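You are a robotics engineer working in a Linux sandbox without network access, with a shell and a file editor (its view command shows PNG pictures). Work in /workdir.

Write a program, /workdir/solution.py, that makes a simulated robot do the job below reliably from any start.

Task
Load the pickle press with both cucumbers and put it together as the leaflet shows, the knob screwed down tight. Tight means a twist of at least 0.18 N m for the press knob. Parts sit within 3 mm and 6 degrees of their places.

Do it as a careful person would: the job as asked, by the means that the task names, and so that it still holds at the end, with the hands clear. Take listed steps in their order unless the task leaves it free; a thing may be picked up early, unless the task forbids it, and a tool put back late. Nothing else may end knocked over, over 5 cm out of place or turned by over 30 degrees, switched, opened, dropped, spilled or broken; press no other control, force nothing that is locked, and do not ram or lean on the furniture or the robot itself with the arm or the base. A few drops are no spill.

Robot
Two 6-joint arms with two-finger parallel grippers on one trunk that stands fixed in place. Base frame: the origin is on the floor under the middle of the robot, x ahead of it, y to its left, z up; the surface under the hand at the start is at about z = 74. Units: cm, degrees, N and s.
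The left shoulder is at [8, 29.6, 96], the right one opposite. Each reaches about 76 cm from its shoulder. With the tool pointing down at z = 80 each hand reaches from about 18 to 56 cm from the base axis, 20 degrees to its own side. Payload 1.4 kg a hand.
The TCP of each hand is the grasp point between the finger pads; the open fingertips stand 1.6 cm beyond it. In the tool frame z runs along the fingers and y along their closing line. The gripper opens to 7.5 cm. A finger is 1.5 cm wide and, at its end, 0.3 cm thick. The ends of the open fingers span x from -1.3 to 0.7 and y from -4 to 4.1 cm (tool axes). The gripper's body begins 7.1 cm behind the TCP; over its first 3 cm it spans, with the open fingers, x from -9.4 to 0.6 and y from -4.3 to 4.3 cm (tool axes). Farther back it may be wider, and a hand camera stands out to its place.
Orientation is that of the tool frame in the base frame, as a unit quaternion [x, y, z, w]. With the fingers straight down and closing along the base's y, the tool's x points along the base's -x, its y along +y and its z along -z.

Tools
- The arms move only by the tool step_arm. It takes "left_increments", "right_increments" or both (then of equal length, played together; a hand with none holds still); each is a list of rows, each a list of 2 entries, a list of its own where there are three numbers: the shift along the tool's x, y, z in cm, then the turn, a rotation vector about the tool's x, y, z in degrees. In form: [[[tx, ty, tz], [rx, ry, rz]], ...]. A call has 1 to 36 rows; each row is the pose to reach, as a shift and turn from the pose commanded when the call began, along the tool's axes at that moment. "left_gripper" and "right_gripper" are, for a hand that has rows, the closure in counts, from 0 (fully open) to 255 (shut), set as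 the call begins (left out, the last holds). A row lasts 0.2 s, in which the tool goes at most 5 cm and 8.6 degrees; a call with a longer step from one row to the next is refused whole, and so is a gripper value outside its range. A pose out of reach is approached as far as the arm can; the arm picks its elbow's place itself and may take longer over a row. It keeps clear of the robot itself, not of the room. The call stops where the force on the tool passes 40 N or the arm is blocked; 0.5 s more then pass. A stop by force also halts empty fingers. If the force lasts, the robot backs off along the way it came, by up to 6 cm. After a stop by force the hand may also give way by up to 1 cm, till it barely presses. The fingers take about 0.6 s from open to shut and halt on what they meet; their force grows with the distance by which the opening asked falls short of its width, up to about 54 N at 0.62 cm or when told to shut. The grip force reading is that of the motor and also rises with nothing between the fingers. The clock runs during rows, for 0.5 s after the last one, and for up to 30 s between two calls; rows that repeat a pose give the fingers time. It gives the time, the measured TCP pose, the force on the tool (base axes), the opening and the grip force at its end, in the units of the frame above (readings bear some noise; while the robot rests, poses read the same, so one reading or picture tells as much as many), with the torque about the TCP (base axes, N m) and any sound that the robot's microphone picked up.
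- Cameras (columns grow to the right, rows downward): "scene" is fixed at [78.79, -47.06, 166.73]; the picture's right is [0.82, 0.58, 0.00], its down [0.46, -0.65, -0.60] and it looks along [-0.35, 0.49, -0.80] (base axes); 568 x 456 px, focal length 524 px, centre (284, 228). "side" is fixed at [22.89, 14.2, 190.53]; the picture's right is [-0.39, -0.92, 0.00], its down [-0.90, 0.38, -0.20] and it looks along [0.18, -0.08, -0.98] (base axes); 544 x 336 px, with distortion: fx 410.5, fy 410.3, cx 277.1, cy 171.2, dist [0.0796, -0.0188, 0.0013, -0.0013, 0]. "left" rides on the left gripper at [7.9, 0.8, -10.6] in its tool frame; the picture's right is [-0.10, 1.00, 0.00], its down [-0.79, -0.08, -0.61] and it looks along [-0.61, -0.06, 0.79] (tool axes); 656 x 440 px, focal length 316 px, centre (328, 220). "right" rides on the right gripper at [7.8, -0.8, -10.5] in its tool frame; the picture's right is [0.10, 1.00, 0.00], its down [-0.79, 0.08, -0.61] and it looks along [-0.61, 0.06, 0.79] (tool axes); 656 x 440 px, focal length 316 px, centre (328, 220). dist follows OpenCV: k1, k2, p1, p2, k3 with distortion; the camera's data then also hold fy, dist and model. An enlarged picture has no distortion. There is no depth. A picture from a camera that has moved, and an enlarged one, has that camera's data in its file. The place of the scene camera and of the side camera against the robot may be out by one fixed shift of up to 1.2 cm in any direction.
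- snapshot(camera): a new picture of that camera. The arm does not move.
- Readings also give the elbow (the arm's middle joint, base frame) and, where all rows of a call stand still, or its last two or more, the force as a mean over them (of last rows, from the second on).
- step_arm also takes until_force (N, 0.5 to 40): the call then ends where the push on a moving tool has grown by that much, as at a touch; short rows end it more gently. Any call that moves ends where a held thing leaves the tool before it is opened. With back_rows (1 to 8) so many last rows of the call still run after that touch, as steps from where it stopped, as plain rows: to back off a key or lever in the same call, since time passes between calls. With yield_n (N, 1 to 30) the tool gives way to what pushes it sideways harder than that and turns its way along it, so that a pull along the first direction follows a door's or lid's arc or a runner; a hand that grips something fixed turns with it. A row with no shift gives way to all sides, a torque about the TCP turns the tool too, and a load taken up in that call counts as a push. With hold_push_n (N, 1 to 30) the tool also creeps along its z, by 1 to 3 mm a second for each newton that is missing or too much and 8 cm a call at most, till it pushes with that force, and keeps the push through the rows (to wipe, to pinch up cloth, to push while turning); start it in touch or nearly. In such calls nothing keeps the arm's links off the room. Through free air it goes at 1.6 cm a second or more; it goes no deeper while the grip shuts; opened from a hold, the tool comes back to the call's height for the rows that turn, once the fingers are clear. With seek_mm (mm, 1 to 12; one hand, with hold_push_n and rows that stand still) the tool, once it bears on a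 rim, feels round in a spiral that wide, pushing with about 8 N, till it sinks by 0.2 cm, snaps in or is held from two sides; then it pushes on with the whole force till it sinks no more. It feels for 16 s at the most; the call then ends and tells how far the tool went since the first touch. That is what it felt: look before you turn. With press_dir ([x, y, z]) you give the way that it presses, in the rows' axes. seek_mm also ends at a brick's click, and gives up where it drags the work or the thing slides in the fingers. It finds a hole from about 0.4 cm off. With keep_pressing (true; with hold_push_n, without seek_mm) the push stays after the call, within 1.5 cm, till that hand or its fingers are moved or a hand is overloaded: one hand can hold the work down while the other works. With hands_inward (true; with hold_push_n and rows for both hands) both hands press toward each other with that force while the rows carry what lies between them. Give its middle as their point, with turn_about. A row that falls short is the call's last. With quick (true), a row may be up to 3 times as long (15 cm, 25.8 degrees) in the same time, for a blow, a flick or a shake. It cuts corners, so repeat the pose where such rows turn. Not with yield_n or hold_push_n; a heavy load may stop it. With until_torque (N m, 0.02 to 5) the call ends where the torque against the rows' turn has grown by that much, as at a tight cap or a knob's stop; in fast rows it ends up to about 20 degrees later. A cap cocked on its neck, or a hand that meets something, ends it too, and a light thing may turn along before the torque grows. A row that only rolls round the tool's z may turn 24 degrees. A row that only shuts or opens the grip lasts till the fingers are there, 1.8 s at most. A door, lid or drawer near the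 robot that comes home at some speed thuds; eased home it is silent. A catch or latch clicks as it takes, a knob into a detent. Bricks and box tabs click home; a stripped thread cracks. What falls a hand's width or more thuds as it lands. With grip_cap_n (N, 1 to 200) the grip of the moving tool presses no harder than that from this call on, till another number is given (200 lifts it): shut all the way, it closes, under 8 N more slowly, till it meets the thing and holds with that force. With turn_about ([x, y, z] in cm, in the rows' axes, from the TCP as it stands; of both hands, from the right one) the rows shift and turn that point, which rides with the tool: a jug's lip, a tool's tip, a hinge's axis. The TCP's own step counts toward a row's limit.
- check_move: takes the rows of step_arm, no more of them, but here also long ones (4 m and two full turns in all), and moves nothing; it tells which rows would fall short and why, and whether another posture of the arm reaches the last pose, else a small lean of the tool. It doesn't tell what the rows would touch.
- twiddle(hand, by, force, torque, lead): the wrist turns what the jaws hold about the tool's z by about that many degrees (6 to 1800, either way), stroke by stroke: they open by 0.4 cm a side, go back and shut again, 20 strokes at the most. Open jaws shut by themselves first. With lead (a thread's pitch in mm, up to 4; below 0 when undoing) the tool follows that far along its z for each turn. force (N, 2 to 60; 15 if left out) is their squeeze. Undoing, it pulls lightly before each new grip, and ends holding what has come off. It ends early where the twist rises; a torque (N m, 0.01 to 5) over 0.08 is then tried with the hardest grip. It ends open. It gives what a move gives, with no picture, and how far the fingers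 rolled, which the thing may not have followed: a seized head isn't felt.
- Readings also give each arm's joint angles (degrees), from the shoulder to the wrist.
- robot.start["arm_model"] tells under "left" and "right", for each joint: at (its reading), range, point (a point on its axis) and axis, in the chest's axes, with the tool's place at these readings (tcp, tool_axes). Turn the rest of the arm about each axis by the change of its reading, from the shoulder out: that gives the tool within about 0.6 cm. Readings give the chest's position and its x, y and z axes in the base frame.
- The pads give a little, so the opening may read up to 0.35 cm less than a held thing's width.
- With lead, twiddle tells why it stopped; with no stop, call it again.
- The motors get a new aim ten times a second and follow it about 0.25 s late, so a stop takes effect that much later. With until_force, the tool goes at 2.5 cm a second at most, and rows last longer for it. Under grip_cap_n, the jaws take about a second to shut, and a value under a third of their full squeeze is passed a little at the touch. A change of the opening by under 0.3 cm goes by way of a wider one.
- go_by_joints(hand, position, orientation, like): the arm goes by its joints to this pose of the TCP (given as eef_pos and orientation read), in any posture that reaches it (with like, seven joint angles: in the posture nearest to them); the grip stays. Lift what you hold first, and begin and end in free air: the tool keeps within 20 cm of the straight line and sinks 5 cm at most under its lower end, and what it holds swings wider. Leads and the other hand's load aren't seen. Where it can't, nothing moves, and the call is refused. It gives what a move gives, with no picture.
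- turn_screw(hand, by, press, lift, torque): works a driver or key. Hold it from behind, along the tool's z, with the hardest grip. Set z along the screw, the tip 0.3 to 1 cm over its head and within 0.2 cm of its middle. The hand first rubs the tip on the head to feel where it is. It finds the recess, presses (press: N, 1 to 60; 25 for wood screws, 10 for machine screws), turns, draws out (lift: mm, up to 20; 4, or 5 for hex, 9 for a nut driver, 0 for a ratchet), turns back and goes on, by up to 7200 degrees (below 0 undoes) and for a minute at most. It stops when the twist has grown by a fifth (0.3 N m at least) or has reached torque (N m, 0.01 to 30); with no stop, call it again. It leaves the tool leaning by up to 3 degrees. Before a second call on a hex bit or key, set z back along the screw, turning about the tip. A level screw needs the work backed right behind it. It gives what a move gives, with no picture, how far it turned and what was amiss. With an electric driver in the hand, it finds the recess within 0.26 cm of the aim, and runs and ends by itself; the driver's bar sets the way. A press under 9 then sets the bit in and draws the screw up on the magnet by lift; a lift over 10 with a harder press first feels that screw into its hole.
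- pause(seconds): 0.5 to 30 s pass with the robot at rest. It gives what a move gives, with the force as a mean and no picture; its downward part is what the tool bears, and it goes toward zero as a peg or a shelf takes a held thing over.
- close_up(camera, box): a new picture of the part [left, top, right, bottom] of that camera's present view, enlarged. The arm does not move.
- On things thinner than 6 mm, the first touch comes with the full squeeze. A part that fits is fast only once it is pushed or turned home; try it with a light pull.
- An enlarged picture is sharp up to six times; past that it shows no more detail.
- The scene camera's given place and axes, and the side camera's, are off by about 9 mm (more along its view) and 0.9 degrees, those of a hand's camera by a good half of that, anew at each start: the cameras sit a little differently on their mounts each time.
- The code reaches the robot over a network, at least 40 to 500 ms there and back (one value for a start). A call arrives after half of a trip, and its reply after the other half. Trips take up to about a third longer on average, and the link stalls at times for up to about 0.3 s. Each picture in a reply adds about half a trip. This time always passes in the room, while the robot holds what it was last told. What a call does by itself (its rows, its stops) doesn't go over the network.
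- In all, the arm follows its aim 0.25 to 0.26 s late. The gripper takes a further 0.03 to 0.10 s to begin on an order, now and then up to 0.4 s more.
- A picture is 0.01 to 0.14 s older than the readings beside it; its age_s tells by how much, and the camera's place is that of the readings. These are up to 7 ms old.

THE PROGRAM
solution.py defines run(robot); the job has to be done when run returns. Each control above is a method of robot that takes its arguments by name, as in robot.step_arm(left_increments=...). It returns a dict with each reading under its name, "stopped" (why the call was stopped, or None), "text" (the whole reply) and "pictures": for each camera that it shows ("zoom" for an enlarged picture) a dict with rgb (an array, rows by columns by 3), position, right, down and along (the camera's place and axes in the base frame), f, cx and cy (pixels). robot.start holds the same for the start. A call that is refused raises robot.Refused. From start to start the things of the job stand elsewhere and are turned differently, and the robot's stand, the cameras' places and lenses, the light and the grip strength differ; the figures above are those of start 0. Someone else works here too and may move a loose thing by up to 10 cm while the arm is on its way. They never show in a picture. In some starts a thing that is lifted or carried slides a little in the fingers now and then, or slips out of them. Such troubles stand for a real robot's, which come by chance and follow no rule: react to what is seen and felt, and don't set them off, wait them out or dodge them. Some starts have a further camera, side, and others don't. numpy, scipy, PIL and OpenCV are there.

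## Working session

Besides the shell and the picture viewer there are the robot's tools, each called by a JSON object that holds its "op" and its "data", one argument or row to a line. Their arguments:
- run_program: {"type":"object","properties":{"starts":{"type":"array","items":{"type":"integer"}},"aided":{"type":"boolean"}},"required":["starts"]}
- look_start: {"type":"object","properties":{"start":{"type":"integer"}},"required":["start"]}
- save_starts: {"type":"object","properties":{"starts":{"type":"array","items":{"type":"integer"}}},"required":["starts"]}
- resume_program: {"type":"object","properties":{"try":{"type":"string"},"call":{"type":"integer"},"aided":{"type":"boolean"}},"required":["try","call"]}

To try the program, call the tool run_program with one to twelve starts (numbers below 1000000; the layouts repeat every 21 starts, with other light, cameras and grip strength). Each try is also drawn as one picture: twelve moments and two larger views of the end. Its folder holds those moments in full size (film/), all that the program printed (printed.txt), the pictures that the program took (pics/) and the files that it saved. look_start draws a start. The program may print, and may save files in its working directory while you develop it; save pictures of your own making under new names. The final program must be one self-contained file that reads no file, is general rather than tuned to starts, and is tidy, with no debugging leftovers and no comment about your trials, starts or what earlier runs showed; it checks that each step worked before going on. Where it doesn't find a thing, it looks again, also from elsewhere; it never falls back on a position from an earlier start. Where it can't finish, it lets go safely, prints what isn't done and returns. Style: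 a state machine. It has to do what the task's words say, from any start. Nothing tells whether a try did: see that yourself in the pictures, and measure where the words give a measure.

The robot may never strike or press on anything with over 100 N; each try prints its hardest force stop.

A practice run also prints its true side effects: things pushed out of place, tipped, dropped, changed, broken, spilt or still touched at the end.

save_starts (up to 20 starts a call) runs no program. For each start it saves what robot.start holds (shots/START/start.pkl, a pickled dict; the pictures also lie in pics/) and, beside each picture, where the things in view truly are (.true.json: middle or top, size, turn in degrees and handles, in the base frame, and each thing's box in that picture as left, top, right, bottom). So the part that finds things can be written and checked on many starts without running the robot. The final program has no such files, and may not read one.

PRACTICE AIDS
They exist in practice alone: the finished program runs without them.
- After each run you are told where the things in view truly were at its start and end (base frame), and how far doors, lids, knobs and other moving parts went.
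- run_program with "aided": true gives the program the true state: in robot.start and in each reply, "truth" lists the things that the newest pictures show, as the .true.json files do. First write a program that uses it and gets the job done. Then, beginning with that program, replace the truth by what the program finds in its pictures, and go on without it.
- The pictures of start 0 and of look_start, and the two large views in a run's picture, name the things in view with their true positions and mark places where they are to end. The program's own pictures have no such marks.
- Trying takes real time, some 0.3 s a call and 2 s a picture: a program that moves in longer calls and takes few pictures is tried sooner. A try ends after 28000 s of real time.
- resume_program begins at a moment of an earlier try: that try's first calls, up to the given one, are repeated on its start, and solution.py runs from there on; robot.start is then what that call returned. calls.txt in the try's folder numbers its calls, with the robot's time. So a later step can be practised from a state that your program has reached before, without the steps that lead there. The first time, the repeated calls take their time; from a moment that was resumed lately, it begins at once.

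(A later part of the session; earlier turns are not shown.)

```bash
cd /workdir && cat src/i_plan.py src/j_moves.py
```

```text
# ---------------------------------------------------------------- planning

PAD = np.array([0.0, 0.0, 0.75])
TRAVEL_Z = TABLE_Z + 17.0
LOOK_BACK = 10.0
SIGHT_ANGLE = 18.0
SWING_TILTS = (-33, -25, 0, 20, 40, 50)
CHOCK_PLACE = 3.9    # how far from a cucumber's middle the tray's chocks stand beside it
HAND_CORNERS = np.vstack(hand_pieces(FULL_OPENING))


@lru_cache(maxsize=None)
def hand_faces(opening):
    pieces = hand_pieces(opening)
    return [ConvexHull(piece).equations for piece in [np.vstack(pieces[:2]), np.vstack(pieces[2:4])] + pieces[4:]]


def clearance(frame, opening, points):
    """The least gap between the hand at this pose and any of the points."""
    local = apply(inv(frame), points)
    return min(np.max(local @ faces[:, :3].T + faces[:, 3], axis=1).min() for faces in hand_faces(round(opening, 1)))


def backed(frame, distance):
    return frame @ pose([0, 0, -distance])


def raised(frame, z=TRAVEL_Z):
    return shifted(frame, UP * max(z - frame[2, 3], 0.0))


def beam_gap(frame):
    """How far the hand stays in front of or above the beam that carries the arms."""
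    return np.max((apply(frame, HAND_CORNERS) - BEAM_TOP)[:, ::2] - [BEAM_HALF_SIZE[0], 0], axis=1).min()


def strain(arm, *frames):
    """How awkward the worst of these poses is for the arm; infinite if one is out of reach."""
    worst = 0.0
    for frame in frames:
        joints = arm.joints_for(frame, rounds=1)
        room = arm.chain.room(joints)
        if room < 2.0:
            return np.inf
        near_beam = crowding(beam_gap(arm.chain.forward(joints)) - 0.6, 2.0) if frame[0, 3] < 40 else 0.0
        twisted = ((joints[4] - 90) / 45) ** 2 + (joints[5] / 110) ** 2
        worst = max(worst, (max(12 - room, 0) / 7) ** 2 + twisted + near_beam)
    return worst


def crowding(gap, wanted):
    return 5 * max(1 - gap / wanted, 0) ** 2 if gap > -0.1 else np.inf


def wide_opening(part):
    return min(part.width + (2.4 if not part.foot else 1.0 if part.in_tub else 1.8), FULL_OPENING)


def holds(arm, part):
    """Ways to hold the part, as (cost, pose of the part in the tool frame)."""
    outward = bearing(part.frame[:3, 3] - arm.chain.base) - yaw_of(part.frame)
    if part.foot:
        headings, offsets = (0, 180), (-5.2, -4.5, 1.9, 2.6, 3.1, 3.9, 4.7, 5.4)
    else:
        headings, offsets = range(0, 360, 60) if part.name == "knob" else outward + np.arange(-80, 81, 20), (0,)
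    leans = (0, -7, 7, -10, 10) if part.foot else (0,)
    for heading, offset, tilt, lean in product(headings, offsets, range(0, 56, 5), leans):
        on_chock = part.foot and not part.handled and abs(abs(offset - 0.55 + tilt / 70) - CHOCK_PLACE) < 1.1
        if abs(wrap(heading - outward)) < 105 and not on_chock:
            grip = pose(offset * rot_z(heading)[:, 0] + part.grip_height * UP, tool_axes(heading, tilt))
            yield (tilt / 30) ** 2 + (offset / 6) ** 2, pose(PAD) @ inv(pose(rotation=rot([lean, 0, 0])) @ grip)


def toppled_holds(arm, part):
    """Ways to hold a toppled part across its axis, so that a swing of the fingers tips it up."""
    axis, outward = part.frame[:3, 2], bearing(part.frame[:3, 3] - arm.chain.base)
    headings = outward + np.array([0, -45, 45]) if axis[2] < -0.9 else bearing(axis) + np.array([0, 180])
    for heading, tilt in product(headings, SWING_TILTS):
        grip = pose(apply(part.frame, part.middle), tool_axes(heading, tilt))
        yield 0.0, pose(PAD) @ inv(raised(grip, part.points()[:, 2].min() + 1.5)) @ part.frame


def tilt_of(held):
    """Angle between the fingers and the upright axis of the part they hold."""
    return 180 - lean_of(held)


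def pick_options(arms, part, obstacles, tub):
    """Workable ways to pick the part up, as (cost, arm, pose of the part in the tool frame), the best first.

    After a mishap with the part, chance has a say, so that the next try differs from the last.
    """
    options, chance = [], np.random.default_rng(part.mishaps)
    for arm in arms:
        reach = arm.reach_to(part.frame[:3, 3])
        for cost, held in (toppled_holds if toppled(part.frame) else holds)(arm, part) if reach < 76 else ():
            tool = part.frame @ inv(held)
            cost += (reach / 55) ** 4
            cost += strain(arm, tool, raised(tool, TRAVEL_Z - 3), backed(tool, LOOK_BACK), backed(tool, 5))
            if cost < np.inf:
                gap = min(clearance(backed(tool, back), wide_opening(part), obstacles) for back in (0, 3, 6, LOOK_BACK))
                cost += crowding(gap, 0.6 if part.in_tub else 1.2) + chance.uniform(0, min(part.mishaps, 2))
                if part is not tub and not part.in_tub:
                    cost += 4 * tub.hides(part, apply(backed(tool, 3), arm.mount[:3, 3]))
                options.append((cost, arm, held))
    return sorted((option for option in options if option[0] < np.inf), key=lambda option: option[0])


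def placements(arm, part, held, target):
    """Poses of the held part that amount to the target, as (cost, pose)."""
    if part.period == 180:
        return [((roll / 5) ** 2, target @ pose([0, -part.foot * np.radians(roll), 0], rot([roll, 0, 0]) @ rot_z(turn)))
                for turn, roll in product((0, 180), (0, -3, 3, -7, 7) if part.foot else (0,))]
    on_post = part.name == "knob" and target[2, 3] > TABLE_Z + 5
    outward = bearing(target[:3, 3] - arm.chain.base) + 90 - bearing((target @ inv(held))[:3, 1])
    return [(0.0, target @ pose(rotation=rot_z(outward + turn))) for turn in ((90,) if on_post else (0, -35, 35))]


def toppled_placements(arm, part, held, target):
    """Poses in which to let go of a part that was picked up toppled; the more upright it will end, the cheaper.

    One that stays toppled is best left crosswise to the arm, where the wrist can swing both ways.
    """
    for turn, tilt in product((0, -40, 40, -70, 70), SWING_TILTS):
        axes = tool_axes(bearing(target[:3, 3] - arm.chain.base) + turn, tilt) @ held[:3, :3]
        frame = part.laid(target[:3, 3], axes)
        lean = lean_of(frame) if part.period else abs(wrap(lean_of(frame), 180))
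        rest = min(part.rests, key=lambda rest: abs(rest - lean))
        if abs(rest - lean) < 22:
            yield ((rest - lean) / 10) ** 2 + (12 + rest / 6 - abs(turn) / 20 if rest else 0), frame


def best_placement(arm, part, held, target, obstacles):
    """The easiest way to put the held part at the target, as (cost, pose relative to the target)."""
    best = (np.inf, None)
    for cost, frame in (toppled_placements if toppled(part.frame) else placements)(arm, part, held, target):
        tool = frame @ inv(held)
        cost += strain(arm, tool, raised(tool, TRAVEL_Z - 2))
        if cost < best[0]:
            cost += crowding(clearance(tool, part.width + 0.7, obstacles), 0.65)
            best = min(best, (cost, inv(target) @ frame), key=lambda entry: entry[0])
    return best


def plan_carry(options, part, target, obstacles):
    """The pick option that best suits a target, as (cost, arm, pose in the tool frame); the cost may be infinite."""
    best = (np.inf, None, None)
    for cost, arm, held in options:
        if cost < best[0]:
            cost += best_placement(arm, part, held, target, obstacles)[0]
            best = min(best, (cost, arm, held), key=lambda entry: entry[0])
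    return best


def looking_pose(arm, point, distance, heading, tilt, aside):
    """A tool pose from which the camera sees the point, that far off and aside, clear of the fingers."""
    sight = rot([0, -SIGHT_ANGLE, 0]) @ rot([aside, 0, 0]) @ [0, 0, distance]
    return pose(point, tool_axes(heading, tilt)) @ pose(-arm.mount[:3, 3] - sight)


def looks(arm, point, distance, swing, tilt, covers):
    """Reachable poses from which the point shows past the level covers, those nearest to the wish first."""
    outward, options = bearing(point - arm.chain.base), []
    scene = point + np.vstack([circle(radius, 12)[0] for radius in (1, 8)])
    asides = (0, -28, 28) if covers else (0,)
    covers = [(pose(BEAM_TOP), BEAM_HALF_SIZE), *covers]
    for more, turn, lean, aside in product((0, 6, 12, 20, 30), range(-60, 61, 20), range(0, 51, 10), asides):
        frame = looking_pose(arm, point, distance + more, outward + swing + turn, lean, aside)
        if frame[2, 3] > TRAVEL_Z - 1:
            eye = apply(frame, arm.mount[:3, 3])
            hidden = np.any([covered(apply(inv(cover), scene), apply(inv(cover), eye), 0, half_size)
                             for cover, half_size in covers], axis=0).mean()
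            cost = 8 * hidden + more / 8 + (turn / 50) ** 2 + ((lean - tilt) / 15) ** 2 + abs(aside) / 50
            options.append((cost + strain(arm, frame), frame))
    return [frame for cost, frame in sorted(options, key=lambda option: option[0]) if cost < np.inf]


def footprint(part, frame, margin=0.0):
    """The cells of the table's map that a part covers."""
    local = (MAP_CELLS - frame[:2, 3]) @ rot_z(yaw_of(frame))[:2, :2]
    return np.all(np.abs(local) < part.half_size + margin, axis=2)


def free_spots(free, parts, part, turn=0.0):
    """A map of the gap, in cm, that the part would have round it at each cell of the table."""
    for other in parts:
        if other is not part and not other.fitted:
            free = free & ~footprint(other, other.frame, 1.5 if other.period < 180 or other.name == "tub" else 0.0)
    gaps = cv2.distanceTransform(np.pad(free, 1).astype(np.uint8), cv2.DIST_L2, 5)[1:-1, 1:-1] * MAP_STEP
    middle = pose([*MAP_CELLS[32, 32], 0], rot_z(yaw_of(part.frame) + turn))
    return cv2.erode(gaps, footprint(part, middle)[:65, :65].astype(np.uint8), borderValue=0)


# ---------------------------------------------------------------- moving about

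def way(arm, start, goal, speed):
    """Rows along a line, or by the joints where the line would lead out of reach."""
    try:
        return arm.line_path(start, goal, speed)
    except Trouble:
        return arm.swing_path(arm.joints_for(start), arm.joints_for(goal))


def route(arm, goal):
    """The rows to a pose: straight if it is close by, else up, across and down."""
    start = arm.frame
    step = difference(goal, start)
    if norm(step[:2]) < 3.0 and norm(step[3:]) < 12.0:
        return way(arm, start, goal, 8.0)
    up, over = (highest(arm, end) for end in (start, goal))
    path = way(arm, start, up, 9.0) if up[2, 3] > start[2, 3] + 0.5 else []
    path += arm.swing_path(path[-1] if path else arm.joints, arm.joints_for(over))
    if over[2, 3] > goal[2, 3] + 0.05:
        path += way(arm, over, goal, 7.0)
    return path


def travel(arm, goal):
    arm.follow(route(arm, goal))


def look_at(arm, point, distance, swing=0.0, tilt=0.0, avoid=None, covers=()):
    """Bring the arm's camera to see the point, keeping well away from the points in avoid; tells whether it can."""
    frames = (frame for frame in looks(arm, point, distance, swing, tilt, covers)
              if avoid is None or clearance(frame, FULL_OPENING, avoid) > 8)
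    for frame in islice(frames, 20):
        path = route(arm, frame)
        clear = avoid is None or all(clearance(arm.chain.forward(joints), FULL_OPENING, avoid) > 6 for joints in path)
        if clear and arm.can_follow(path):
            arm.follow(path)
            return True
    return False


def highest(arm, frame):
    """The pose at travelling height over this one; at the end of the arm's reach it is drawn in a little."""
    inward = unit((arm.chain.base - frame[:3, 3]) * [1, 1, 0])
    for draw in range(0, 9):
        above = nudged(raised(frame), np.r_[0.5 * draw * inward, 1.5 * draw * np.cross(UP, inward)])
        if arm.chain.room(arm.joints_for(above)) > 0.5:
            return above if frame[2, 3] < TRAVEL_Z else frame
    return arm.poised(frame, max(TRAVEL_Z - frame[2, 3], 0))


def rise(arm):
    """Draw the fingers up along what lies between them, then go on to travelling height."""
    start = arm.frame
    if start[2, 3] < TRAVEL_Z - 3.0:
        clear = shifted(start, 3.0 * (UP - start[2, 1] * start[:3, 1]))
        if arm.chain.room(arm.joints_for(clear)) < -1:
            clear = arm.poised(start, 3.0)
        arm.follow(way(arm, start, clear, 3.0), free=False)
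        arm.follow(way(arm, clear, highest(arm, clear), 8.0))


def own_side(arm, position, heading, tilt):
    """A pose given for the left arm, mirrored for the right one."""
    return pose(np.array(position) * [1, arm.sign, 1], tool_axes(arm.sign * heading, tilt))


def park(arm):
    goal = own_side(arm, (26, 42, 98), 30, 3)
    if norm(difference(goal, arm.frame)[:3]) > 3:
        travel(arm, goal)
```

```bash
cd /workdir && sed -n 1,330p src/k_job.py
```

```text
# ---------------------------------------------------------------- the job

SURVEY_POSES = [((28, 20, 102), -25, 14), ((32, 16, 99), -70, 8), ((30, 36, 102), 12, 12)]
FURTHER_POSES = [((42, 42, 100), 20, 22), ((44, 22, 100), -10, 22), ((38, 6, 100), -40, 18), ((22, 28, 96), 0, 0)]
RIB_TOP = 0.9
POST_TOP = 10.0
THREAD_TOP = 9.6
STROKE = 95.0
UPRIGHT_REACH = 42.0
TIGHT_TWIST = 0.28
MOST_STEPS = 300
MOST_TROUBLES = 12
MOST_MISFITS = 6


class Job:
    """The state machine.  Each state is a method that does one step, checks it and returns the next state."""

    def __init__(self, robot):
        self.link = Link(robot)
        self.arms = list(self.link.arms.values())
        self.eyes = Eyes(self.link)
        self.parts = make_parts()
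        self.tub, self.knob = self.parts[0], self.parts[-1]
        self.wanted, self.bare = self.parts, None
        self.arm = self.part = self.held = self.pick_pose = self.spot = self.turn = None
        self.tub_known = False
        self.knob_gaps, self.twists = [], []
        self.tight = False
        self.troubles = self.hold_troubles = 0

    def run(self, state=None):
        state = state or self.survey
        for _ in range(MOST_STEPS):
            if state is None or self.troubles > MOST_TROUBLES:
                break
            note("STATE", state.__name__, self.part and self.part.name, self.arm and self.arm.side)
            keep_state(self, state)
            try:
                state = state()
            except Trouble as trouble:
                note("TROUBLE", trouble)
                print("trouble:", trouble)
                self.troubles += 1
                state = self.recover
        self.withdraw()
        self.report()

    def other(self, arm):
        return self.arms[arm is self.arms[0]]

    def nearest_arm(self, part):
        return min(self.arms, key=lambda arm: arm.reach_to(part.frame[:3, 3]))

    def obstacles(self, part):
        """Points of all that the hand must keep off while it handles this part."""
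        return np.vstack([self.tub.rim()] + ([] if part is self.tub or part.on_post else [self.tub.post()])
                         + [other.points() for other in self.parts[1:] if other is not part and not other.fitted])

    def look_alikes(self, part):
        return [other.frame for other in self.parts if other.foot and part.foot and other is not part]

    # -- finding things

    def survey(self):
        """Look the table over, from further stations if need be, till the arms are calibrated and all is found."""
        eyes, first = self.eyes, self.bare is None
        fixed = {camera: picture for camera, picture in self.link.start["pictures"].items()
                 if camera not in self.link.arms}
        views = [] if self.troubles else [eyes.view_of(*entry) for entry in fixed.items()]
        for stations in (SURVEY_POSES, FURTHER_POSES):
            for arm in self.arms:
                park(self.other(arm))
                for station in stations:
                    travel(arm, own_side(arm, *station))
                    views.append(eyes.survey(arm, self.parts) if first else eyes.snapshot(arm.side))
            if self.troubles or stations is FURTHER_POSES:
                park(self.arms[-1])
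                views += [eyes.snapshot(camera) for camera in fixed]
            for view in views:
                eyes.refresh(view)
                if first and not view.posture:
                    eyes.align(view, self.parts)
            missing = [part for part in self.wanted if not self.locate(part, views)]
            if not missing and (stations is FURTHER_POSES or min(map(eyes.calibration.count, self.arms)) > 2):
                if first:
                    self.bare = bare_table(views) | footprint(self.tub, self.tub.frame, 1.2)
                return self.choose_step
        raise Trouble(f"the {missing[0].name} was not found")

    def locate(self, part, views):
        """Put the part at the place where the views show it best; tells whether they do."""
        taken = [frame for frame in self.look_alikes(part) if frame is not None]
        places = [p for p in likely_places(views, part) if all(norm((p - t)[:2, 3]) > 2.5 for t in taken)]
        if places:
            part.frame = min(places, key=lambda place: sum(norm((place - old)[:2, 3]) < 2.5 for old in part.refuted))
        return bool(places)

    def offset(self, part):
        """The step from the part's seat to the part, in the tub's axes."""
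        step = difference(inv(self.tub.frame) @ part.frame, part.seat)
        step[5] = wrap(step[5], 180) if part.period == 180 else 0.0
        return step

    def settle(self, part):
        """Work out what the part rests on.  That also gives a cucumber's height, which shows badly in pictures."""
        if part is self.tub:
            part.grip_height = 9.5 if "sleeve" in part.contents else 7.6
            return
        step = self.offset(part)
        part.in_tub = np.all(np.abs(part.seat[:2, 3] + step[:2]) < self.tub.half_size)
        part.on_post = not part.foot and norm(step[:2]) < 1.2
        part.at_seat = norm(step[:2]) < 1.6 and abs(step[5]) < 15
        if part.foot:
            on_table = part.handled and not part.in_tub and self.bare[footprint(part, part.frame)].mean() > 0.7
            part.frame[2, 3] = TABLE_Z + part.foot + (0 if on_table else TRAY_FLOOR)
            part.grip_height = 0.55 if part.in_tub else 0.35

    def choose_step(self):
        tub, self.spot = self.tub, None
        waiting = [part for part in self.parts[1:] if not part.fitted and part.misfits < MOST_MISFITS]
        if not waiting:
            return None
        reach = self.nearest_arm(tub).reach_to(tub.frame[:3, 3])
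        if reach > UPRIGHT_REACH + (1.0 if tub.contents else 0.0) and "knob" not in tub.contents:
            self.part, self.tub_known = tub, False
            return self.approach
        if not self.tub_known:
            self.part = tub
            return self.study_tub
        self.part = waiting[0]
        return self.approach

    def study_tub(self):
        """Look at the tub from all sides with both hands, which calibrates the arms where it matters."""
        sightings = 0
        for self.arm in self.arms[::-1]:
            park(self.other(self.arm))
            for distance, swing, tilt in ((30, 0, 0), (27, 50, 15), (32, 0, 35), (27, -50, 15)):
                look_at(self.arm, apply(self.tub.frame, 4 * UP), distance, swing, tilt)
                sightings += self.eyes.sight(self.arm, self.tub, study=True)
        if sightings < 5:
            raise Trouble("the tub is not where it was")
        note("errors", *[arm.errors.round(2) for arm in self.arms])
        self.tub_known = True
        return self.choose_step

    # -- fetching a part

    def tub_spots(self):
        """Free places for the tub where a hand can stand upright over it, the handiest first."""
        reach = np.array([np.linalg.norm(MAP_CELLS - arm.chain.base[:2], axis=2) for arm in self.arms])
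        base = (np.where(reach.min(axis=0) < UPRIGHT_REACH - 1.5, 0, np.inf)
                + 0.12 * np.maximum(reach - UPRIGHT_REACH + 2, 0).sum(axis=0)
                + 0.2 * np.maximum(30 - reach.min(axis=0), 0)
                + 0.02 * np.linalg.norm(MAP_CELLS - self.tub.frame[:2, 3], axis=2))
        spots = []
        for turn in (0, -20, 20, -45, 45, -70, 70, 90):
            gaps = free_spots(self.bare, self.parts, self.tub, turn)
            costs = base + np.where(gaps > 0, 0.5 * np.maximum(2.5 - gaps, 0) ** 2, np.inf) + abs(turn) / 40
            cell = np.unravel_index(costs.argmin(), costs.shape)
            if costs[cell] < np.inf:
                spots.append((costs[cell], pose([*MAP_CELLS[cell], TABLE_Z], rot_z(yaw_of(self.tub.frame) + turn))))
        return [frame for _, frame in sorted(spots, key=lambda spot: spot[0])]

    def staging_spots(self, part):
        """Free places from which the hand nearest to the tub can take the part over."""
        taker, giver = self.nearest_arm(part if toppled(part.frame) else self.tub), self.nearest_arm(part)
        take, give = (np.linalg.norm(MAP_CELLS - arm.chain.base[:2], axis=2) for arm in (taker, giver))
        gaps = free_spots(self.bare, self.parts, part)
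        costs = (np.where((gaps > 0.5) & (take < UPRIGHT_REACH + 1) & (take > 22) & (give > 22), 0, np.inf)
                 + 0.2 * np.maximum(3 - gaps, 0) ** 2 + 0.1 * np.maximum(give - 44, 0) + 0.03 * np.abs(take - 36)
                 + sum(0.5 * footprint(self.tub, self.tub.frame, margin) for margin in (4, 6, 8, 10))
                 + 5 * footprint(part, part.frame, 3))
        spots = []
        while len(spots) < 6 and costs.min() < np.inf:
            place = MAP_CELLS[np.unravel_index(costs.argmin(), costs.shape)]
            spots.append(pose([*place, TABLE_Z + part.foot], part.frame[:3, :3]))
            costs[np.linalg.norm(MAP_CELLS - place, axis=2) < 5] = np.inf
        return spots

    def plan(self):
        """Choose the arm and the hold, and a place to set the part down if it cannot go straight to the press."""
        part = self.part
        obstacles = self.obstacles(part)
        options, direct = pick_options(self.arms, part, obstacles, self.tub), None
        if part is not self.tub and not toppled(part.frame):
            most_tilt = dict(knob=0, sleeve=30).get(part.name, 40)
            most_reach = UPRIGHT_REACH + 1 if part is self.knob and not part.at_seat else np.inf
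            fit = [(cost, arm, held) for cost, arm, held in options
                   if tilt_of(held) < most_tilt + 1 and arm.reach_to(self.tub.frame[:3, 3]) <= most_reach]
            cost, arm, held = plan_carry(fit, part, self.tub.frame @ part.seat, obstacles)
            direct = (arm, held, None) if cost < np.inf else None
            if direct and (cost < 6 or part.at_seat or part.staged > 1):
                return direct
        spots = self.tub_spots() if part is self.tub else [] if part.at_seat else self.staging_spots(part)
        for spot in spots:
            cost, arm, held = plan_carry(options, part, spot, obstacles)
            if cost < np.inf:
                return arm, held, spot
        if direct:
            return direct
        raise Trouble(f"no hand can get at the {part.name}")

    def approach(self):
        """Bring the open fingers just short of the part, looking twice on the way."""
        part = self.part
        self.settle(part)
        self.arm, self.held, self.spot = self.plan()
        arm, planned = self.arm, part.frame
        note("  plan", arm.side, "tilt", round(tilt_of(self.held)), self.held[:3, 3].round(1), self.spot is not None and fs(self.spot))
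        park(self.other(arm))
        arm.set_opening(FULL_OPENING, rows=1)
        for back, allowed in ((LOOK_BACK, 2.0), (4.5 if part is self.tub else 3.2, 0.8)):
            tool = backed(part.frame @ inv(self.held), back)
            if clearance(tool, FULL_OPENING, self.obstacles(part)) < 0.8:
                arm.set_opening(wide_opening(part))
            arm.follow(route(arm, tool) if back == LOOK_BACK else arm.line_path(arm.frame, tool, 6.0))
            if not self.eyes.sight(arm, part, others=self.look_alikes(part)):
                raise Trouble(f"the {part.name} is not where it was")
            if not part.period and not toppled(part.frame) and not toppled(planned):
                part.frame[:3, :3] = planned[:3, :3]
            step = difference(part.frame, planned)
            if norm(step[:2]) > allowed or norm(step[3:]) > 10:
                return self.choose_step
            self.settle(part)
            if part.at_seat and part.period == 180:
                self.tub.frame = part.frame @ inv(planned) @ self.tub.frame
            planned = part.frame
        return self.grasp

    def grasp(self):
        """Close the fingers on the part; aim anew if they miss, and higher if they close on something beside it."""
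        arm, part = self.arm, self.part
        tool = aim = part.frame @ inv(self.held)
        for attempt in range(3):
            arm.set_opening(wide_opening(part))
            if attempt:
                arm.line_to(backed(aim, 3.2), free=False)
            arm.home_in(backed(aim, 3.2), aim)
            miss = apply(arm.frame, PAD) - apply(tool, PAD)
            note("  grasp miss", miss.round(2))
            if norm(miss) > 0.4 + 0.15 * attempt:
                aim = shifted(aim, -0.25 * unit(miss))
                continue
            arm.squeeze(part.force)
            note("  gripped", arm.opening, DEV["reply"][arm.side + "_grip_force"])
            if arm.opening < part.width - 0.5:
                break
            if arm.opening < part.width + 0.45:
                return self.lift
            tool, aim = shifted(tool, 0.25 * UP), shifted(aim, 0.25 * UP)
        raise Trouble(f"the fingers did not close on the {part.name}")

    def lift(self):
        """Take the part up; one that only needs setting right stays where it is."""
        arm, part = self.arm, self.part
        part.mark, part.handled = None, True
        arm.holding, self.hold_troubles, self.pick_pose = True, 0, arm.frame
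        self.held = inv(arm.frame) @ part.frame
        self.held[1, 3] = 0.0
        if part.at_seat:
            self.feel_hold(close=True)
            self.turn = pose(rotation=rot_z(yaw_of(inv(self.tub.frame) @ part.frame) - self.offset(part)[5]))
            return self.bed if part.foot else self.regrip if part is self.knob else self.lower
        rise(arm)
        self.tub.contents.pop(part.name, None)
        self.feel_hold()
        return self.deliver

    def deliver(self):
        if self.spot is not None:
            return self.set_down
        return self.load if self.part.foot else self.mount

    def feel_hold(self, close=False):
        """See how the part lies in the fingers; tells whether it has slid.

        Close to the tub, whose edges may mislead, only a marked slide counts.
        """
        part = self.part
        held = self.eyes.in_hand(self.arm, part, self.held)
        if held is None:
            if close:
                return False
            raise Trouble(f"the {part.name} is not in the fingers as it should be")
        step = difference(held, self.held) / (1.6 if part.foot else 1)
        slid = norm(step[:3]) > 0.33 or (part.period == 180 and norm(step[3:]) > 1.6)
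        if slid or not (part.foot or close):
            self.held = held
        if slid: note("  SLID", step.round(2))
        return slid

    def let_go(self, gap):
        """Open the fingers and draw them away; a cucumber first comes to rest between them, so it doesn't roll."""
        arm, part = self.arm, self.part
        part.frame = levelled(arm.frame @ self.held)
        note("  before release", fs(arm.frame @ self.held), tr(part.name.split()[-1]), "tub", tr("tub"))
        arm.relax()
        if part.foot:
            arm.set_opening(part.width + 0.35, rows=6)
        arm.set_opening(part.width + 2 * gap, rows=4)
        note("  opened", rel(part.name.split()[-1]), "tub", tr("tub"))
        rise(arm)
        arm.set_opening(FULL_OPENING, rows=1)

    def set_down(self):
        """Stand the held part on a free place of the table."""
        arm, part = self.arm, self.part
        _, turn = best_placement(arm, part, self.held, self.spot, self.obstacles(part))
        if turn is None:
            raise Trouble(f"the {part.name} cannot be set down as it is held")
        target = self.spot @ turn
        travel(arm, shifted(target @ inv(self.held), 2.0 * UP))
        with suppress(Trouble):
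            self.feel_hold()
        arm.line_to(shifted(target @ inv(self.held), -0.3 * UP), 2.0, free=False)
        righting = toppled(part.frame)
        self.let_go(1.0)
        part.staged += not righting
        return self.look_again if righting else self.choose_step

    # -- building the press

    def sight_tub(self, arm, holder=None):
        """Find the tub with the arm's camera, past what the holder holds; tells whether it has moved."""
        before = self.tub.frame
        cover = holder and self.part.points(holder.frame @ self.held)
```

```bash
cd /workdir && sed -n 331,640p src/k_job.py; cat dev/debug.py dev/lib.py dev/ed.py
```

```text
        self.tub_known = self.eyes.sight(arm, self.tub, cover)
        if not self.tub_known:
            raise Trouble("the tub is not where it was")
        step = difference(self.tub.frame, before)
        return norm(step[:2]) > 0.8 or abs(step[5]) > 4

    def choose_turn(self):
        """Choose which way round the held part goes onto its seat."""
        part = self.part
        _, self.turn = best_placement(self.arm, part, self.held, self.tub.frame @ part.seat, self.obstacles(part))
        if self.turn is None:
            raise Trouble(f"the {part.name} cannot go into the press as it is held")

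    def tool_at(self, height, shift=(0, 0), turn=0.0):
        """The tool pose that holds the part over its seat, that high above the tub's foot."""
        place = pose([*(self.part.seat[:2, 3] + shift), height], rot_z(turn))
        return self.tub.frame @ place @ self.turn @ inv(self.held)

    def height(self):
        """How high the held part is above the tub's foot."""
        return (inv(self.tub.frame) @ self.arm.frame @ self.held)[2, 3]

    def load(self):
        """Bring the held cucumber over its place, looking at the tub twice on the way down."""
        self.choose_turn()
        travel(self.arm, self.tool_at(POST_TOP + 2.2))
        if self.sight_tub(self.arm, self.arm):
            return self.load
        self.feel_hold()
        self.arm.line_to(self.tool_at(7.7), 6.0)
        self.feel_hold(close=True)
        return self.load if self.sight_tub(self.arm, self.arm) else self.bed

    def bed(self):
        """Lay the held cucumber down beside the post, keeping the fingertips above the ribs of the tub's floor."""
        arm, seat = self.arm, self.part.seat[2, 3]
        self.tub.mark = None
        if not self.part.at_seat:
            self.choose_turn()
        tips = apply(inv(self.tub.frame) @ self.tool_at(seat), np.vstack(hand_pieces(3.4)))[:, 2].min()
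        bottom = seat + max(RIB_TOP + 0.25 - tips, -0.1)
        if self.part.at_seat:
            arm.dip(self.height() - bottom - 1.0)
        else:
            arm.home_in(self.tool_at(self.height()), arm.poised(self.tool_at(bottom), 0.6))
        arm.trim(self.tool_at(bottom), self.held[:3, 3], 0.06, 5)
        for _ in range(2):
            if self.height() > bottom + 0.12:
                arm.dip(self.height() - bottom)
        note("  down", fs(inv(self.tub.frame) @ arm.frame @ self.held), rel("cucumber"), tr("tub"), round(bottom, 2))
        self.let_go(0.4)
        return self.check

    def mount(self):
        """Bring the held part's bore right over the post.  A wide part hides the tub, so the other hand looks."""
        arm, part, tub = self.arm, self.part, self.tub
        self.choose_turn()
        looker = self.other(arm) if part.half_size[1] > 5 else arm
        travel(arm, self.tool_at(POST_TOP + 4.0))
        self.feel_hold()
        before, frame = tub.frame, arm.frame @ self.held
        in_sight = looker is arm or look_at(looker, apply(tub.frame, 7 * UP), 32, wrap(40 * self.hold_troubles, 120), 35,
                                            np.vstack(arm.bodies() + [part.points(frame)]), [(frame, part.half_size)])
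        moved = in_sight and self.sight_tub(looker, arm)
        note("  RELATIVE", part.name, "old", fs(inv(before) @ arm.frame @ self.held), "new", fs(inv(tub.frame) @ arm.frame @ self.held), rel(part.name))
        park(self.other(arm))
        if moved:
            return self.mount
        if looker is not arm:
            tub.frame = nudged(before, difference(tub.frame, before) / 2)
        tub.mark = None
        arm.home_in(arm.frame, arm.poised(self.tool_at(part.entry), 0.8))
        if self.feel_hold(close=True):
            arm.line_to(arm.poised(self.tool_at(part.entry), 0.8), 1.5, free=False)
        return self.enter

    def enter(self):
        """Get the held part over the end of what it goes onto; if it lands on that end, try all round."""
        arm, entry = self.arm, self.part.entry
        for shift in np.vstack([(0, 0), circle(0.35, 5)[0][:, :2]]):
            if shift.any():
                arm.dip(self.height() - entry - 0.9)
            arm.trim(self.tool_at(entry, shift), self.held[:3, 3], 0.07, 4)
            note("  over post", fs(inv(self.tub.frame) @ arm.frame @ self.held), rel(self.part.name), tr("tub"))
            arm.dip(self.height() - entry + 0.3)
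            if self.part is not self.knob:
                if self.work_down(entry - 1.3, entry - 0.6, (0, 0.3), shift):
                    return self.lower
            elif self.work_down(THREAD_TOP - 0.6, THREAD_TOP + 0.14 + 0.06 * self.hold_troubles, (0, 0.3), shift):
                return self.start_thread
        raise Trouble(f"the {self.part.name} does not go onto the post")

    def work_down(self, goal, enough, widths, shift=(0, 0)):
        """Push the held part down toward the goal, wiggling it by these widths; tells whether it got far enough."""
        arm = self.arm
        for width in widths:
            if self.feel_hold(close=True):
                arm.line_to(self.tool_at(self.height() + 0.3, shift), 1.0, free=False)
            elif width:
                level = max(goal, self.height() - 0.8)
                wiggle = [self.tool_at(level, shift + width * np.sin(phase / 2) * rot_z(115 * phase)[:2, 0],
                                       8 * width * np.sin(phase)) for phase in np.linspace(0, 2 * np.pi, 25)]
                arm.follow([arm.joints_for(frame) for frame in wiggle], free=False)
            arm.line_to(self.tool_at(goal, shift), 1.5, free=False)
            note("  lowered", width, fs(inv(self.tub.frame) @ arm.frame @ self.held), rel(self.part.name), tr("tub"))
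            if self.height() < enough:
                return True
        return False

    def lower(self):
        """Slide the held part down to its seat."""
        bottom = self.part.seat[2, 3]
        if not self.work_down(bottom - 0.5, bottom + 0.3, (0, 0.2, 0.35, 0.55)):
            raise Trouble(f"the {self.part.name} does not go down the post")
        self.let_go(0.8)
        return self.check

    def check(self):
        """See whether the part just put in sits in its place; laying one cucumber may also have shifted the other."""
        arm, tub = self.arm, self.tub
        park(self.other(arm))
        tub.contents[self.part.name] = self.part
        look_at(arm, apply(tub.frame, 4 * UP), 26, wrap(40 * self.part.mishaps, 120))
        self.sight_tub(arm)
        for part in [part for part in tub.contents.values() if part is self.part or part.foot and self.part.foot]:
            height = part.frame[2, 3] - tub.frame[2, 3] if part is self.knob else part.seat[2, 3]
            part.frame, part.fitted = tub.frame @ pose([*part.seat[:2, 3], height]), False
            if not self.eyes.sight(arm, part, others=self.look_alikes(part)):
                self.part = tub.contents.pop(part.name)
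                raise Trouble(f"the {part.name} is not in its place")
            step = self.offset(part)
            if part.foot:
                part.fitted = norm(step[:2]) < 0.2 + 0.02 * part.misfits and abs(step[5]) < 5
            else:
                part.fitted = norm(step[:3]) < 0.4 and abs(step[5]) < 5 and (self.tight or part is not self.knob)
            part.misfits += not part.fitted
            note("  CHECK", part.name, part.fitted, step.round(2), rel(part.name.split()[-1]))
        return self.choose_step

    # -- screwing the knob down

    def start_thread(self):
        """Give the held knob its first half turn."""
        self.knob.frame = self.tub.frame @ pose(self.height() * UP)
        self.arm.holding = False
        self.turn_knob(-STROKE, 3.0)
        return self.regrip

    def roll(self):
        """How far the hand over the knob is turned back from pointing away from its arm."""
        return wrap(bearing(-self.arm.frame[:3, 0]) - bearing(self.knob.frame[:3, 3] - self.arm.chain.base))

    def turn_knob(self, roll, press=0.0, step=6.5, **options):
        """Roll the hand about the knob's axis, bearing down on it with the force press."""
        arm, now = self.arm, self.roll()
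        axis = pose(self.knob.frame[:3, 3])
        start = arm.frame if press else self.over_knob(now)
        path = [arm.joints_for(axis @ pose(rotation=rot_z(turn)) @ inv(axis) @ start)
                for turn in np.linspace(0, roll - now, int(abs(roll - now) / step) + 2)[1:]]
        arm.follow(path, free=not press, push=[arm.bearing_down(joints, press) for joints in path], **options)

    def over_knob(self, roll):
        point = apply(self.knob.frame, self.knob.grip_height * UP)
        return pose(point, tool_axes(bearing(point - self.arm.chain.base) + roll, 0)) @ pose(-PAD)

    def sight_knob(self):
        """Find the press and the knob on it; gives how far the knob is from its seat."""
        self.sight_tub(self.arm)
        if not self.eyes.sight(self.arm, self.knob):
            raise Trouble("the knob does not show on the post")
        return apply(inv(self.tub.frame), self.knob.frame[:3, 3]) - self.knob.seat[:3, 3]

    def regrip(self):
        """Open the fingers, turn the hand back, see how far the knob has come, and grip it again.

        A press that has wandered toward the end of the arm's reach is drawn back by its knob.
        """
        arm, gaps = self.arm, self.knob_gaps
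        self.tub.contents["knob"], self.tight = self.knob, False
        arm.relax()
        arm.set_opening(FULL_OPENING)
        self.turn_knob(STROKE)
        gaps.append(self.sight_knob()[2])
        note("  knob", round(gaps[-1], 2), rel("knob"), tr("tub"))
        if len(gaps) > 5 and gaps[-6] - gaps[-1] < 0.12:
            gaps.clear()
            raise Trouble("the knob does not go down the thread")
        if norm(difference(self.over_knob(STROKE), arm.frame)[:3]) > 0.3:
            arm.line_to(self.over_knob(STROKE), 1.0)
        arm.squeeze(self.knob.force)
        note("  regripped", arm.opening, difference(self.over_knob(STROKE), arm.frame).round(2))
        if abs(arm.opening - self.knob.width) > 0.8:
            raise Trouble("the fingers did not close on the knob")
        if arm.reach_to(self.knob.frame[:3, 3]) > UPRIGHT_REACH + 2.5:
            inward = 2.0 * unit((arm.chain.base - self.knob.frame[:3, 3]) * [1, 1, 0])
            arm.line_to(shifted(arm.frame, inward), 2.0, free=False)
            self.knob.frame, self.tub.frame = shifted(self.knob.frame, inward), shifted(self.tub.frame, inward)
        return self.tighten

    def tighten(self):
        """One stroke on the knob, bit by bit, till the twist stands well over that of the free thread.

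        Near the end the hand bears down harder, so that the table keeps the tub from turning along.
        """
        near, extra = self.knob_gaps[-1] < 0.15, np.zeros(3)
        for roll in np.linspace(STROKE, -STROKE, 22 if near else 5)[1:]:
            press = (8.0 if near else 3.0) + 25 * max(extra[-1], 0)
            self.turn_knob(roll, press, 3.0 if near else 6.5)
            self.twists.append(self.arm.torque[2])
            extra = np.r_[extra[1:], self.twists[-1] - np.median(self.twists)]
            self.tight = extra[-1] > TIGHT_TWIST or extra.min() > 0.8 * TIGHT_TWIST
            if self.tight:
                note("  twists", np.array(self.twists[-(21 if near else 4):]), rel("knob"), tr("tub"))
                self.let_go(1.2)
                note("  FINAL", *[rel(n) for n in ("knob", "lid", "sleeve", "plate", "cucumber")])
                return self.check
        note("  twists", np.array(self.twists[-(21 if near else 4):]), rel("knob"), tr("tub"))
        return self.regrip

    # -- after a trouble

    def recover(self):
        """Take the hand up and clear, then go on with what it still holds, or look for what was lost."""
        for arm in self.arms:
            if not arm.command_known:
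                arm.regain_command()
        arm, part = self.arm, self.part
        if arm is None:
            return self.survey
        part.mishaps += 1
        arm.relax()
        if not arm.holding:
            self.draw_back()
            return self.look_again
        if part.at_seat:
            return self.put_back
        rise(arm)
        park(self.other(arm))
        self.hold_troubles += 1
        if self.hold_troubles > 2:
            return self.put_back
        return self.deliver

    def draw_back(self):
        """Take the empty hand away from whatever lies between its fingers."""
        arm = self.arm
        arm.set_opening(max(arm.opening, min(arm.opening + 1.2, wide_opening(self.part))))
        rise(arm)
        arm.set_opening(FULL_OPENING)

    def put_back(self):
        """Set the held part down where it was picked up, to begin afresh."""
        if not self.part.at_seat:
            travel(self.arm, shifted(self.pick_pose, 3.0 * UP))
        self.arm.line_to(self.pick_pose, 2.0, free=False)
        frame = self.part.frame
        self.let_go(0.5 if self.part.in_tub else 1.0)
        self.part.frame = frame
        return self.look_again

    def look_again(self):
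        """Look for the part where it was last seen; failing that, all over the table."""
        arm, part = self.arm, self.part
        note("LOOK AGAIN", part.name, tr(part.name.split()[-1]))
        part.mark = None
        park(self.other(arm))
        for distance, swing in ((28, 0), (36, 40)):
            part.fallen = bool(part.rests) and (swing > 0 or part.frame[2, 3] < TABLE_Z + 5)
            look_at(arm, part.frame[:3, 3], distance, swing)
            if self.eyes.sight(arm, part, others=self.look_alikes(part)):
                self.settle(part)
                return self.check if part.at_seat and self.tub_known else self.choose_step
        part.refuted.append(part.frame)
        self.wanted = [part]
        return self.survey

    # -- the end

    def withdraw(self):
        """Put down whatever is still held, and take both hands away."""
        if self.arm and self.arm.holding:
            with suppress(Trouble):
                self.put_back()
        if self.arm and not self.arm.holding:
            with suppress(Trouble):
                self.arm.relax()
                self.draw_back()
        for arm in self.arms:
            with suppress(Trouble):
                park(arm)

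    def report(self):
        undone = [f"the {part.name} is not in its place" for part in self.parts[1:] if not part.fitted]
        if not self.tight:
            undone.append("the knob is not tight")
        print("not done: " + "; ".join(undone) if undone else "done: the press is loaded and screwed tight")


def run(robot):
    Job(robot).run()

# ---- development only
import pickle, time
np.set_printoptions(suppress=True, linewidth=200)
DEV = dict(calls=0, truth={}, clock=0, log=None, pics=0, reply=None)
def count_call(): DEV["calls"] += 1
def keep_truth(r):
    DEV["clock"] = r.get("clock", DEV["clock"])
    if "clock" in r: DEV["reply"] = r
    extra = [l for l in r["text"].split("\n") if "sound" in l.lower() or "heard" in l.lower()]
    if extra: note("SOUND", extra)
    cs = [t for t in r.get("truth") or [] if t["name"] == "cucumber"]
    if len(cs) == 2: DEV["truth"]["cucumbers"] = cs
    for t in r.get("truth") or []:
        n = t["name"] if "tray" in t["name"] else t["name"].split()[-1]
        if n != "cucumber": DEV["truth"][n] = t
def tpose(t):
    return pose(t["centre"] if t["name"] == "cucumber" else t["centre"][:2] + [t["foot_top_z"][0]], rot_z(t["yaw"]))
def tr(n):
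    t = DEV["truth"].get("cucumbers" if n == "cucumber" else n)
    return None if t is None else [(x["centre"], x["yaw"], x["tilt"], x["foot_top_z"][0]) for x in (t if isinstance(t, list) else [t])]
def fs(T): return f"{T[:3,3].round(2)} y{yaw_of(T):.1f} l{lean_of(T):.1f}"
def note(*a):
    if DEV["log"] is None: DEV["log"] = open("notes.txt", "w")
    print(DEV["calls"], f"{DEV['clock']:.0f}s", *a, file=DEV["log"], flush=True)
def note_fit(tag, view, outline, fit):
    im = view.rgb[:, :, ::-1].copy()
    if outline is not None:
        px = projected_outline(view, outline, fit.frame)[2]
        for u, s in zip(px, view.shows(px)):
            if np.abs(u).max() < 5000: cv2.circle(im, tuple((u * 8).round().astype(int)), 8, (255, 0, 255) if s else (255, 128, 0), -1, cv2.LINE_AA, 3)
        note("  fit", tag, fs(fit.frame), f"m{fit.match:.2f} v{fit.in_view:.2f}", fit.spread.round(2))
    DEV["pics"] += 1
    cv2.imwrite(f"v{DEV['calls']:04d}_{DEV['pics']:03d}_{tag.replace(' ', '_')}.jpg", im)
def note_view(view):
    with open("views.pkl", "ab") as f:
        pickle.dump(dict(call=DEV["calls"], camera=view.camera, posture=view.posture, frame=view.frame, f=view.f, centre=view.centre, gain=view.gain, hidden=cv2.imencode(".png", view.hidden)[1], jpg=cv2.imencode(".jpg", view.rgb, [1, 97])[1], truth=dict(DEV["truth"])), f)
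def rel(n):
    t = DEV["truth"].get("cucumbers" if n == "cucumber" else n)
    if t is None or "tub" not in DEV["truth"]: return None
    return [fs(inv(tpose(DEV["truth"]["tub"])) @ tpose(x)) + f" t{x['tilt']}" for x in (t if isinstance(t, list) else [t])]
class _P(pickle.Pickler):
    def persistent_id(self, o):
        if o is DEV.get("robot") and o is not None: return "robot"
        if callable(o) and globals().get(getattr(o, "__name__", "")) is o: return "g:" + o.__name__
class _U(pickle.Unpickler):
    def persistent_load(self, p): return DEV["robot"] if p == "robot" else globals()[p[2:]]
def _flat(o, seen):
    return o
def keep_state(job, state):
    DEV["robot"] = job.link.robot
    start = job.link.start
    job.link.start = dict(start, pictures={k: dict(v, rgb=np.zeros(v["rgb"].shape[:2] + (0,), np.uint8)) for k, v in start["pictures"].items()})
    try:
        with open(f"s{DEV['calls']:04d}_{state.__name__}.pkl", "wb") as f: _P(f).dump((job, state.__name__, DEV["calls"], DEV["truth"]))
    except Exception as e: note("no state", e)
    job.link.start = start
def load_state(robot, blob):
    import io, base64, zlib
    DEV["robot"] = robot
    job, name, DEV["calls"], DEV["truth"] = _U(io.BytesIO(zlib.decompress(base64.b64decode(blob)))).load()
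    return job, name
_load_state = load_state
def load_state(robot, blob):
    job, name = _load_state(robot, blob)
    for old, new in zip(job.parts, make_parts()):
        for k, v in vars(new).items():
            if k not in ("frame", "mark", "handled", "fitted", "contents", "in_tub", "on_post", "at_seat", "refuted", "mishaps", "misfits", "staged", "fallen") or not hasattr(old, k): setattr(old, k, v)
    return job, name
def note_move(arm, was, path, aims, free):
    with open("moves.txt", "a") as f:
        print(DEV["calls"], arm.side, len(path), int(free), "at", path[-1].round(1), "step", (path[-1] - was).round(2), "lead", (aims[-1] - path[-1]).round(2), "off", (arm.joints - path[-1]).round(2), file=f)
    with open("moves.pkl", "ab") as f:
        pickle.dump(dict(call=DEV["calls"], side=arm.side, was=was, path=np.array(path), aims=np.array(aims), free=free, end=arm.joints, holding=arm.holding), f)
import glob as _g
for _f in sorted(_g.glob('/workdir/src/[a-y]_*.py')): exec(compile(open(_f).read(),_f,'exec'))
import pickle,glob,json,time,sys
from mont import mont
np.set_printoptions(suppress=True,linewidth=200)
from an0 import loadrun,img,camT,rpose,rq,Kin
def draw(view,outline,frame,im=None,col=(255,0,255)):
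    if im is None: im=view.rgb[:,:,::-1].copy()
    pts,ch,px,n=projected_outline(view,outline,frame)
    for u,s in zip(px,view.shows(px)):
        if np.abs(u).max()<5000: cv2.circle(im,tuple((u*8).round().astype(int)),8,col if s else (128,128,128),-1,cv2.LINE_AA,3)
    return im
def tpose(t):
    n=t['name'].split()[-1]
    return pose(t['centre'] if n=='cucumber' else t['centre'][:2]+[t['foot_top_z'][0]],rot_z(t['yaw']))
exec(open('/workdir/dev/debug.py').read())
def note(*a): print(*a)
def note_fit(*a): pass
def note_view(*a): pass
def loadviews(d):
    out={}
    with open(d+'/views.pkl','rb') as f:
        while True:
            try: e=pickle.load(f)
            except EOFError: break
            out[e['call']]=e
    return out
def mkview(e):
    v=View(dict(rgb=cv2.imdecode(e['jpg'],1),f=e['f'],cx=e['centre'][0]+.5,cy=e['centre'][1]+.5),e['frame'],e['gain'])
    v.hidden=cv2.imdecode(e['hidden'],0);v.camera=e['camera'];v.posture=e['posture'];v.truth=e['truth'];return v
def loadstate(f):
    DEV['robot']='R'
    return _U(open(f,'rb')).load()[0]
def loadstate(f):
    DEV['robot']='R'
    job=_U(open(f,'rb')).load()[0]
    for old, new in zip(job.parts, make_parts()):
        for k, v in vars(new).items():
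            if k not in ("frame", "mark", "handled", "fitted", "contents", "in_tub", "on_post", "at_seat", "refuted", "mishaps", "misfits", "staged", "fallen") or not hasattr(old, k): setattr(old, k, v)
    return job
def sub(p,*pairs):
    p='/workdir/src/'+p+'.py' if '/' not in p else p
    s=open(p).read()
    for a,b in pairs:
        assert a in s,(p,a)
        s=s.replace(a,b)
    open(p,'w').write(s)
def cut(p,a,b,new):
    p='/workdir/src/'+p+'.py' if '/' not in p else p
    s=open(p).read(); i=s.index(a); j=s.index(b,i) if b else len(s); open(p,'w').write(s[:i]+new+s[j:])
```

```bash
cd /workdir && ls runs/033_start39 | head -30; ls runs/033_start39/film runs/033_start39/pics | head -30; grep -n "plan\|STATE set_down\|before release" runs/033_start39/notes.txt | cut -c1-220
```

```text
calls.txt
film
film.png
moves.pkl
moves.txt
notes.txt
pics
printed.txt
s0000_survey.pkl
s0026_approach.pkl
s0026_choose_step.pkl
s0032_grasp.pkl
s0036_lift.pkl
s0039_deliver.pkl
s0039_set_down.pkl
s0047_choose_step.pkl
s0047_study_tub.pkl
s0073_approach.pkl
s0073_choose_step.pkl
s0078_grasp.pkl
s0082_lift.pkl
s0085_deliver.pkl
s0085_load.pkl
s0091_bed.pkl
s0101_check.pkl
s0105_approach.pkl
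s0105_choose_step.pkl
s0110_grasp.pkl
s0114_lift.pkl
s0117_deliver.pkl
runs/033_start39/film:
00_0s.png
01_40s.png
02_88s.png
03_136s.png
04_200s.png
05_289s.png
06_358s.png
07_506s.png
08_698s.png
09_915s.png
10_1022s.png
11_1167s.png

runs/033_start39/pics:
000_left.json
000_left.png
000_right.json
000_right.png
000_scene.json
000_scene.png
000_side.json
000_side.png
004_left.json
004_left.png
005_left.json
005_left.png
006_zoom.json
006_zoom.png
008_zoom.json
33:26 52s   plan left tilt 20 [2.6 0.  7.9] [32.   0.8 74. ] y3.4 l0.0
47:39 104s STATE set_down tub left
50:42 113s   before release [31.67  1.03 74.09] y3.4 l0.8 [([31.7, 0.9, 79.0], 4.0, 0, 74.0)] tub [([31.7, 0.9, 79.0], 4.0, 0, 74.0)]
81:73 171s   plan left tilt 9 [2.6 0.  0.9] False
105:95 219s   before release [31.49  4.42 76.  ] y3.7 l0.3 [([51.6, 45.0, 75.7], 0.0, 11, 74.1), ([31.3, 4.2, 75.8], 3.0, 15, 74.0)] tub [([31.7, 0.9, 79.0], 4.0, 0, 74.0)]
115:105 234s   plan left tilt 26 [ 5.  -0.  -1.2] False
141:128 289s   before release [32.28 -2.08 76.09] y3.7 l0.3 [([32.0, -2.3, 76.0], 4.0, 11, 74.3), ([31.4, 4.2, 75.7], 3.0, 14, 74.1)] tub [([31.7, 0.9, 79.0], 4.0, 0, 74.0)]
154:139 305s   plan left tilt 5 [0.2 0.  2.6] False
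188:165 364s   before release [31.83  1.12 76.94] y3.6 l0.4 [([31.6, 0.9, 78.4], 4.0, 0, 76.9)] tub [([31.7, 0.9, 79.0], 4.0, 0, 74.0)]
198:174 376s   plan right tilt 0 [0.  0.  2.8] False
229:199 429s   before release [31.74  1.04 79.96] y96.2 l0.2 [([31.7, 1.0, 81.1], -84.0, 0, 79.7)] tub [([31.7, 0.9, 79.0], 4.0, 0, 74.0)]
239:208 440s   plan right tilt 20 [0.7 0.  2.6] False
260:227 474s   plan right tilt 20 [0.7 0.  2.6] False
291:254 526s   before release [31.91  1.09 79.39] y3.6 l0.1 [([31.6, 1.0, 80.5], 4.0, 0, 79.4)] tub [([31.7, 0.9, 79.0], 4.0, 0, 74.0)]
301:263 539s   plan right tilt 45 [1.6 0.  2.4] [25.6 17.6 74. ] y-13.7 l0.0
315:276 567s STATE set_down knob right
319:279 578s   before release [25.89 17.78 76.07] y100.8 l0.8 [([25.6, 17.4, 78.0], 100.0, 2, 76.2)] tub [([31.7, 1.0, 79.0], 4.0, 0, 74.0)]
323:284 587s   plan left tilt 0 [0. 0. 3.] False
334:297 608s   plan right tilt 49 [-1.9  0.   2.3] [38.8 18.4 74. ] y40.0 l89.4
344:311 642s   plan left tilt 109 [ 2.3  0.  -0. ] [34.8 51.6 74. ] y39.3 l88.7
356:324 672s STATE set_down knob left
359:327 684s   before release [33.08 52.48 75.32] y56.3 l60.3 [([33.9, 51.4, 76.1], 96.0, 59, 72.4)] tub [([31.7, 1.0, 79.0], 4.0, 0, 74.0)]
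367:335 698s   plan left tilt 19 [0.8 0.  3.1] [27.6 58.8 74. ] y54.5 l52.0
380:347 723s STATE set_down knob left
383:350 735s   before release [27.33 58.5  74.23] y165.0 l6.2 [([27.5, 58.5, 75.8], -135.0, 6, 73.9)] tub [([31.7, 1.0, 79.0], 4.0, 0, 74.0)]
391:358 745s   plan left tilt 0 [0. 0. 3.] False
529:530 1146s   before release [35.55  1.86 82.79] y-61.9 l2.3 [([35.5, 1.6, 84.2], 64.0, 0, 82.5)] tub [([35.5, 1.6, 79.0], -27.0, 0, 74.0)]
```

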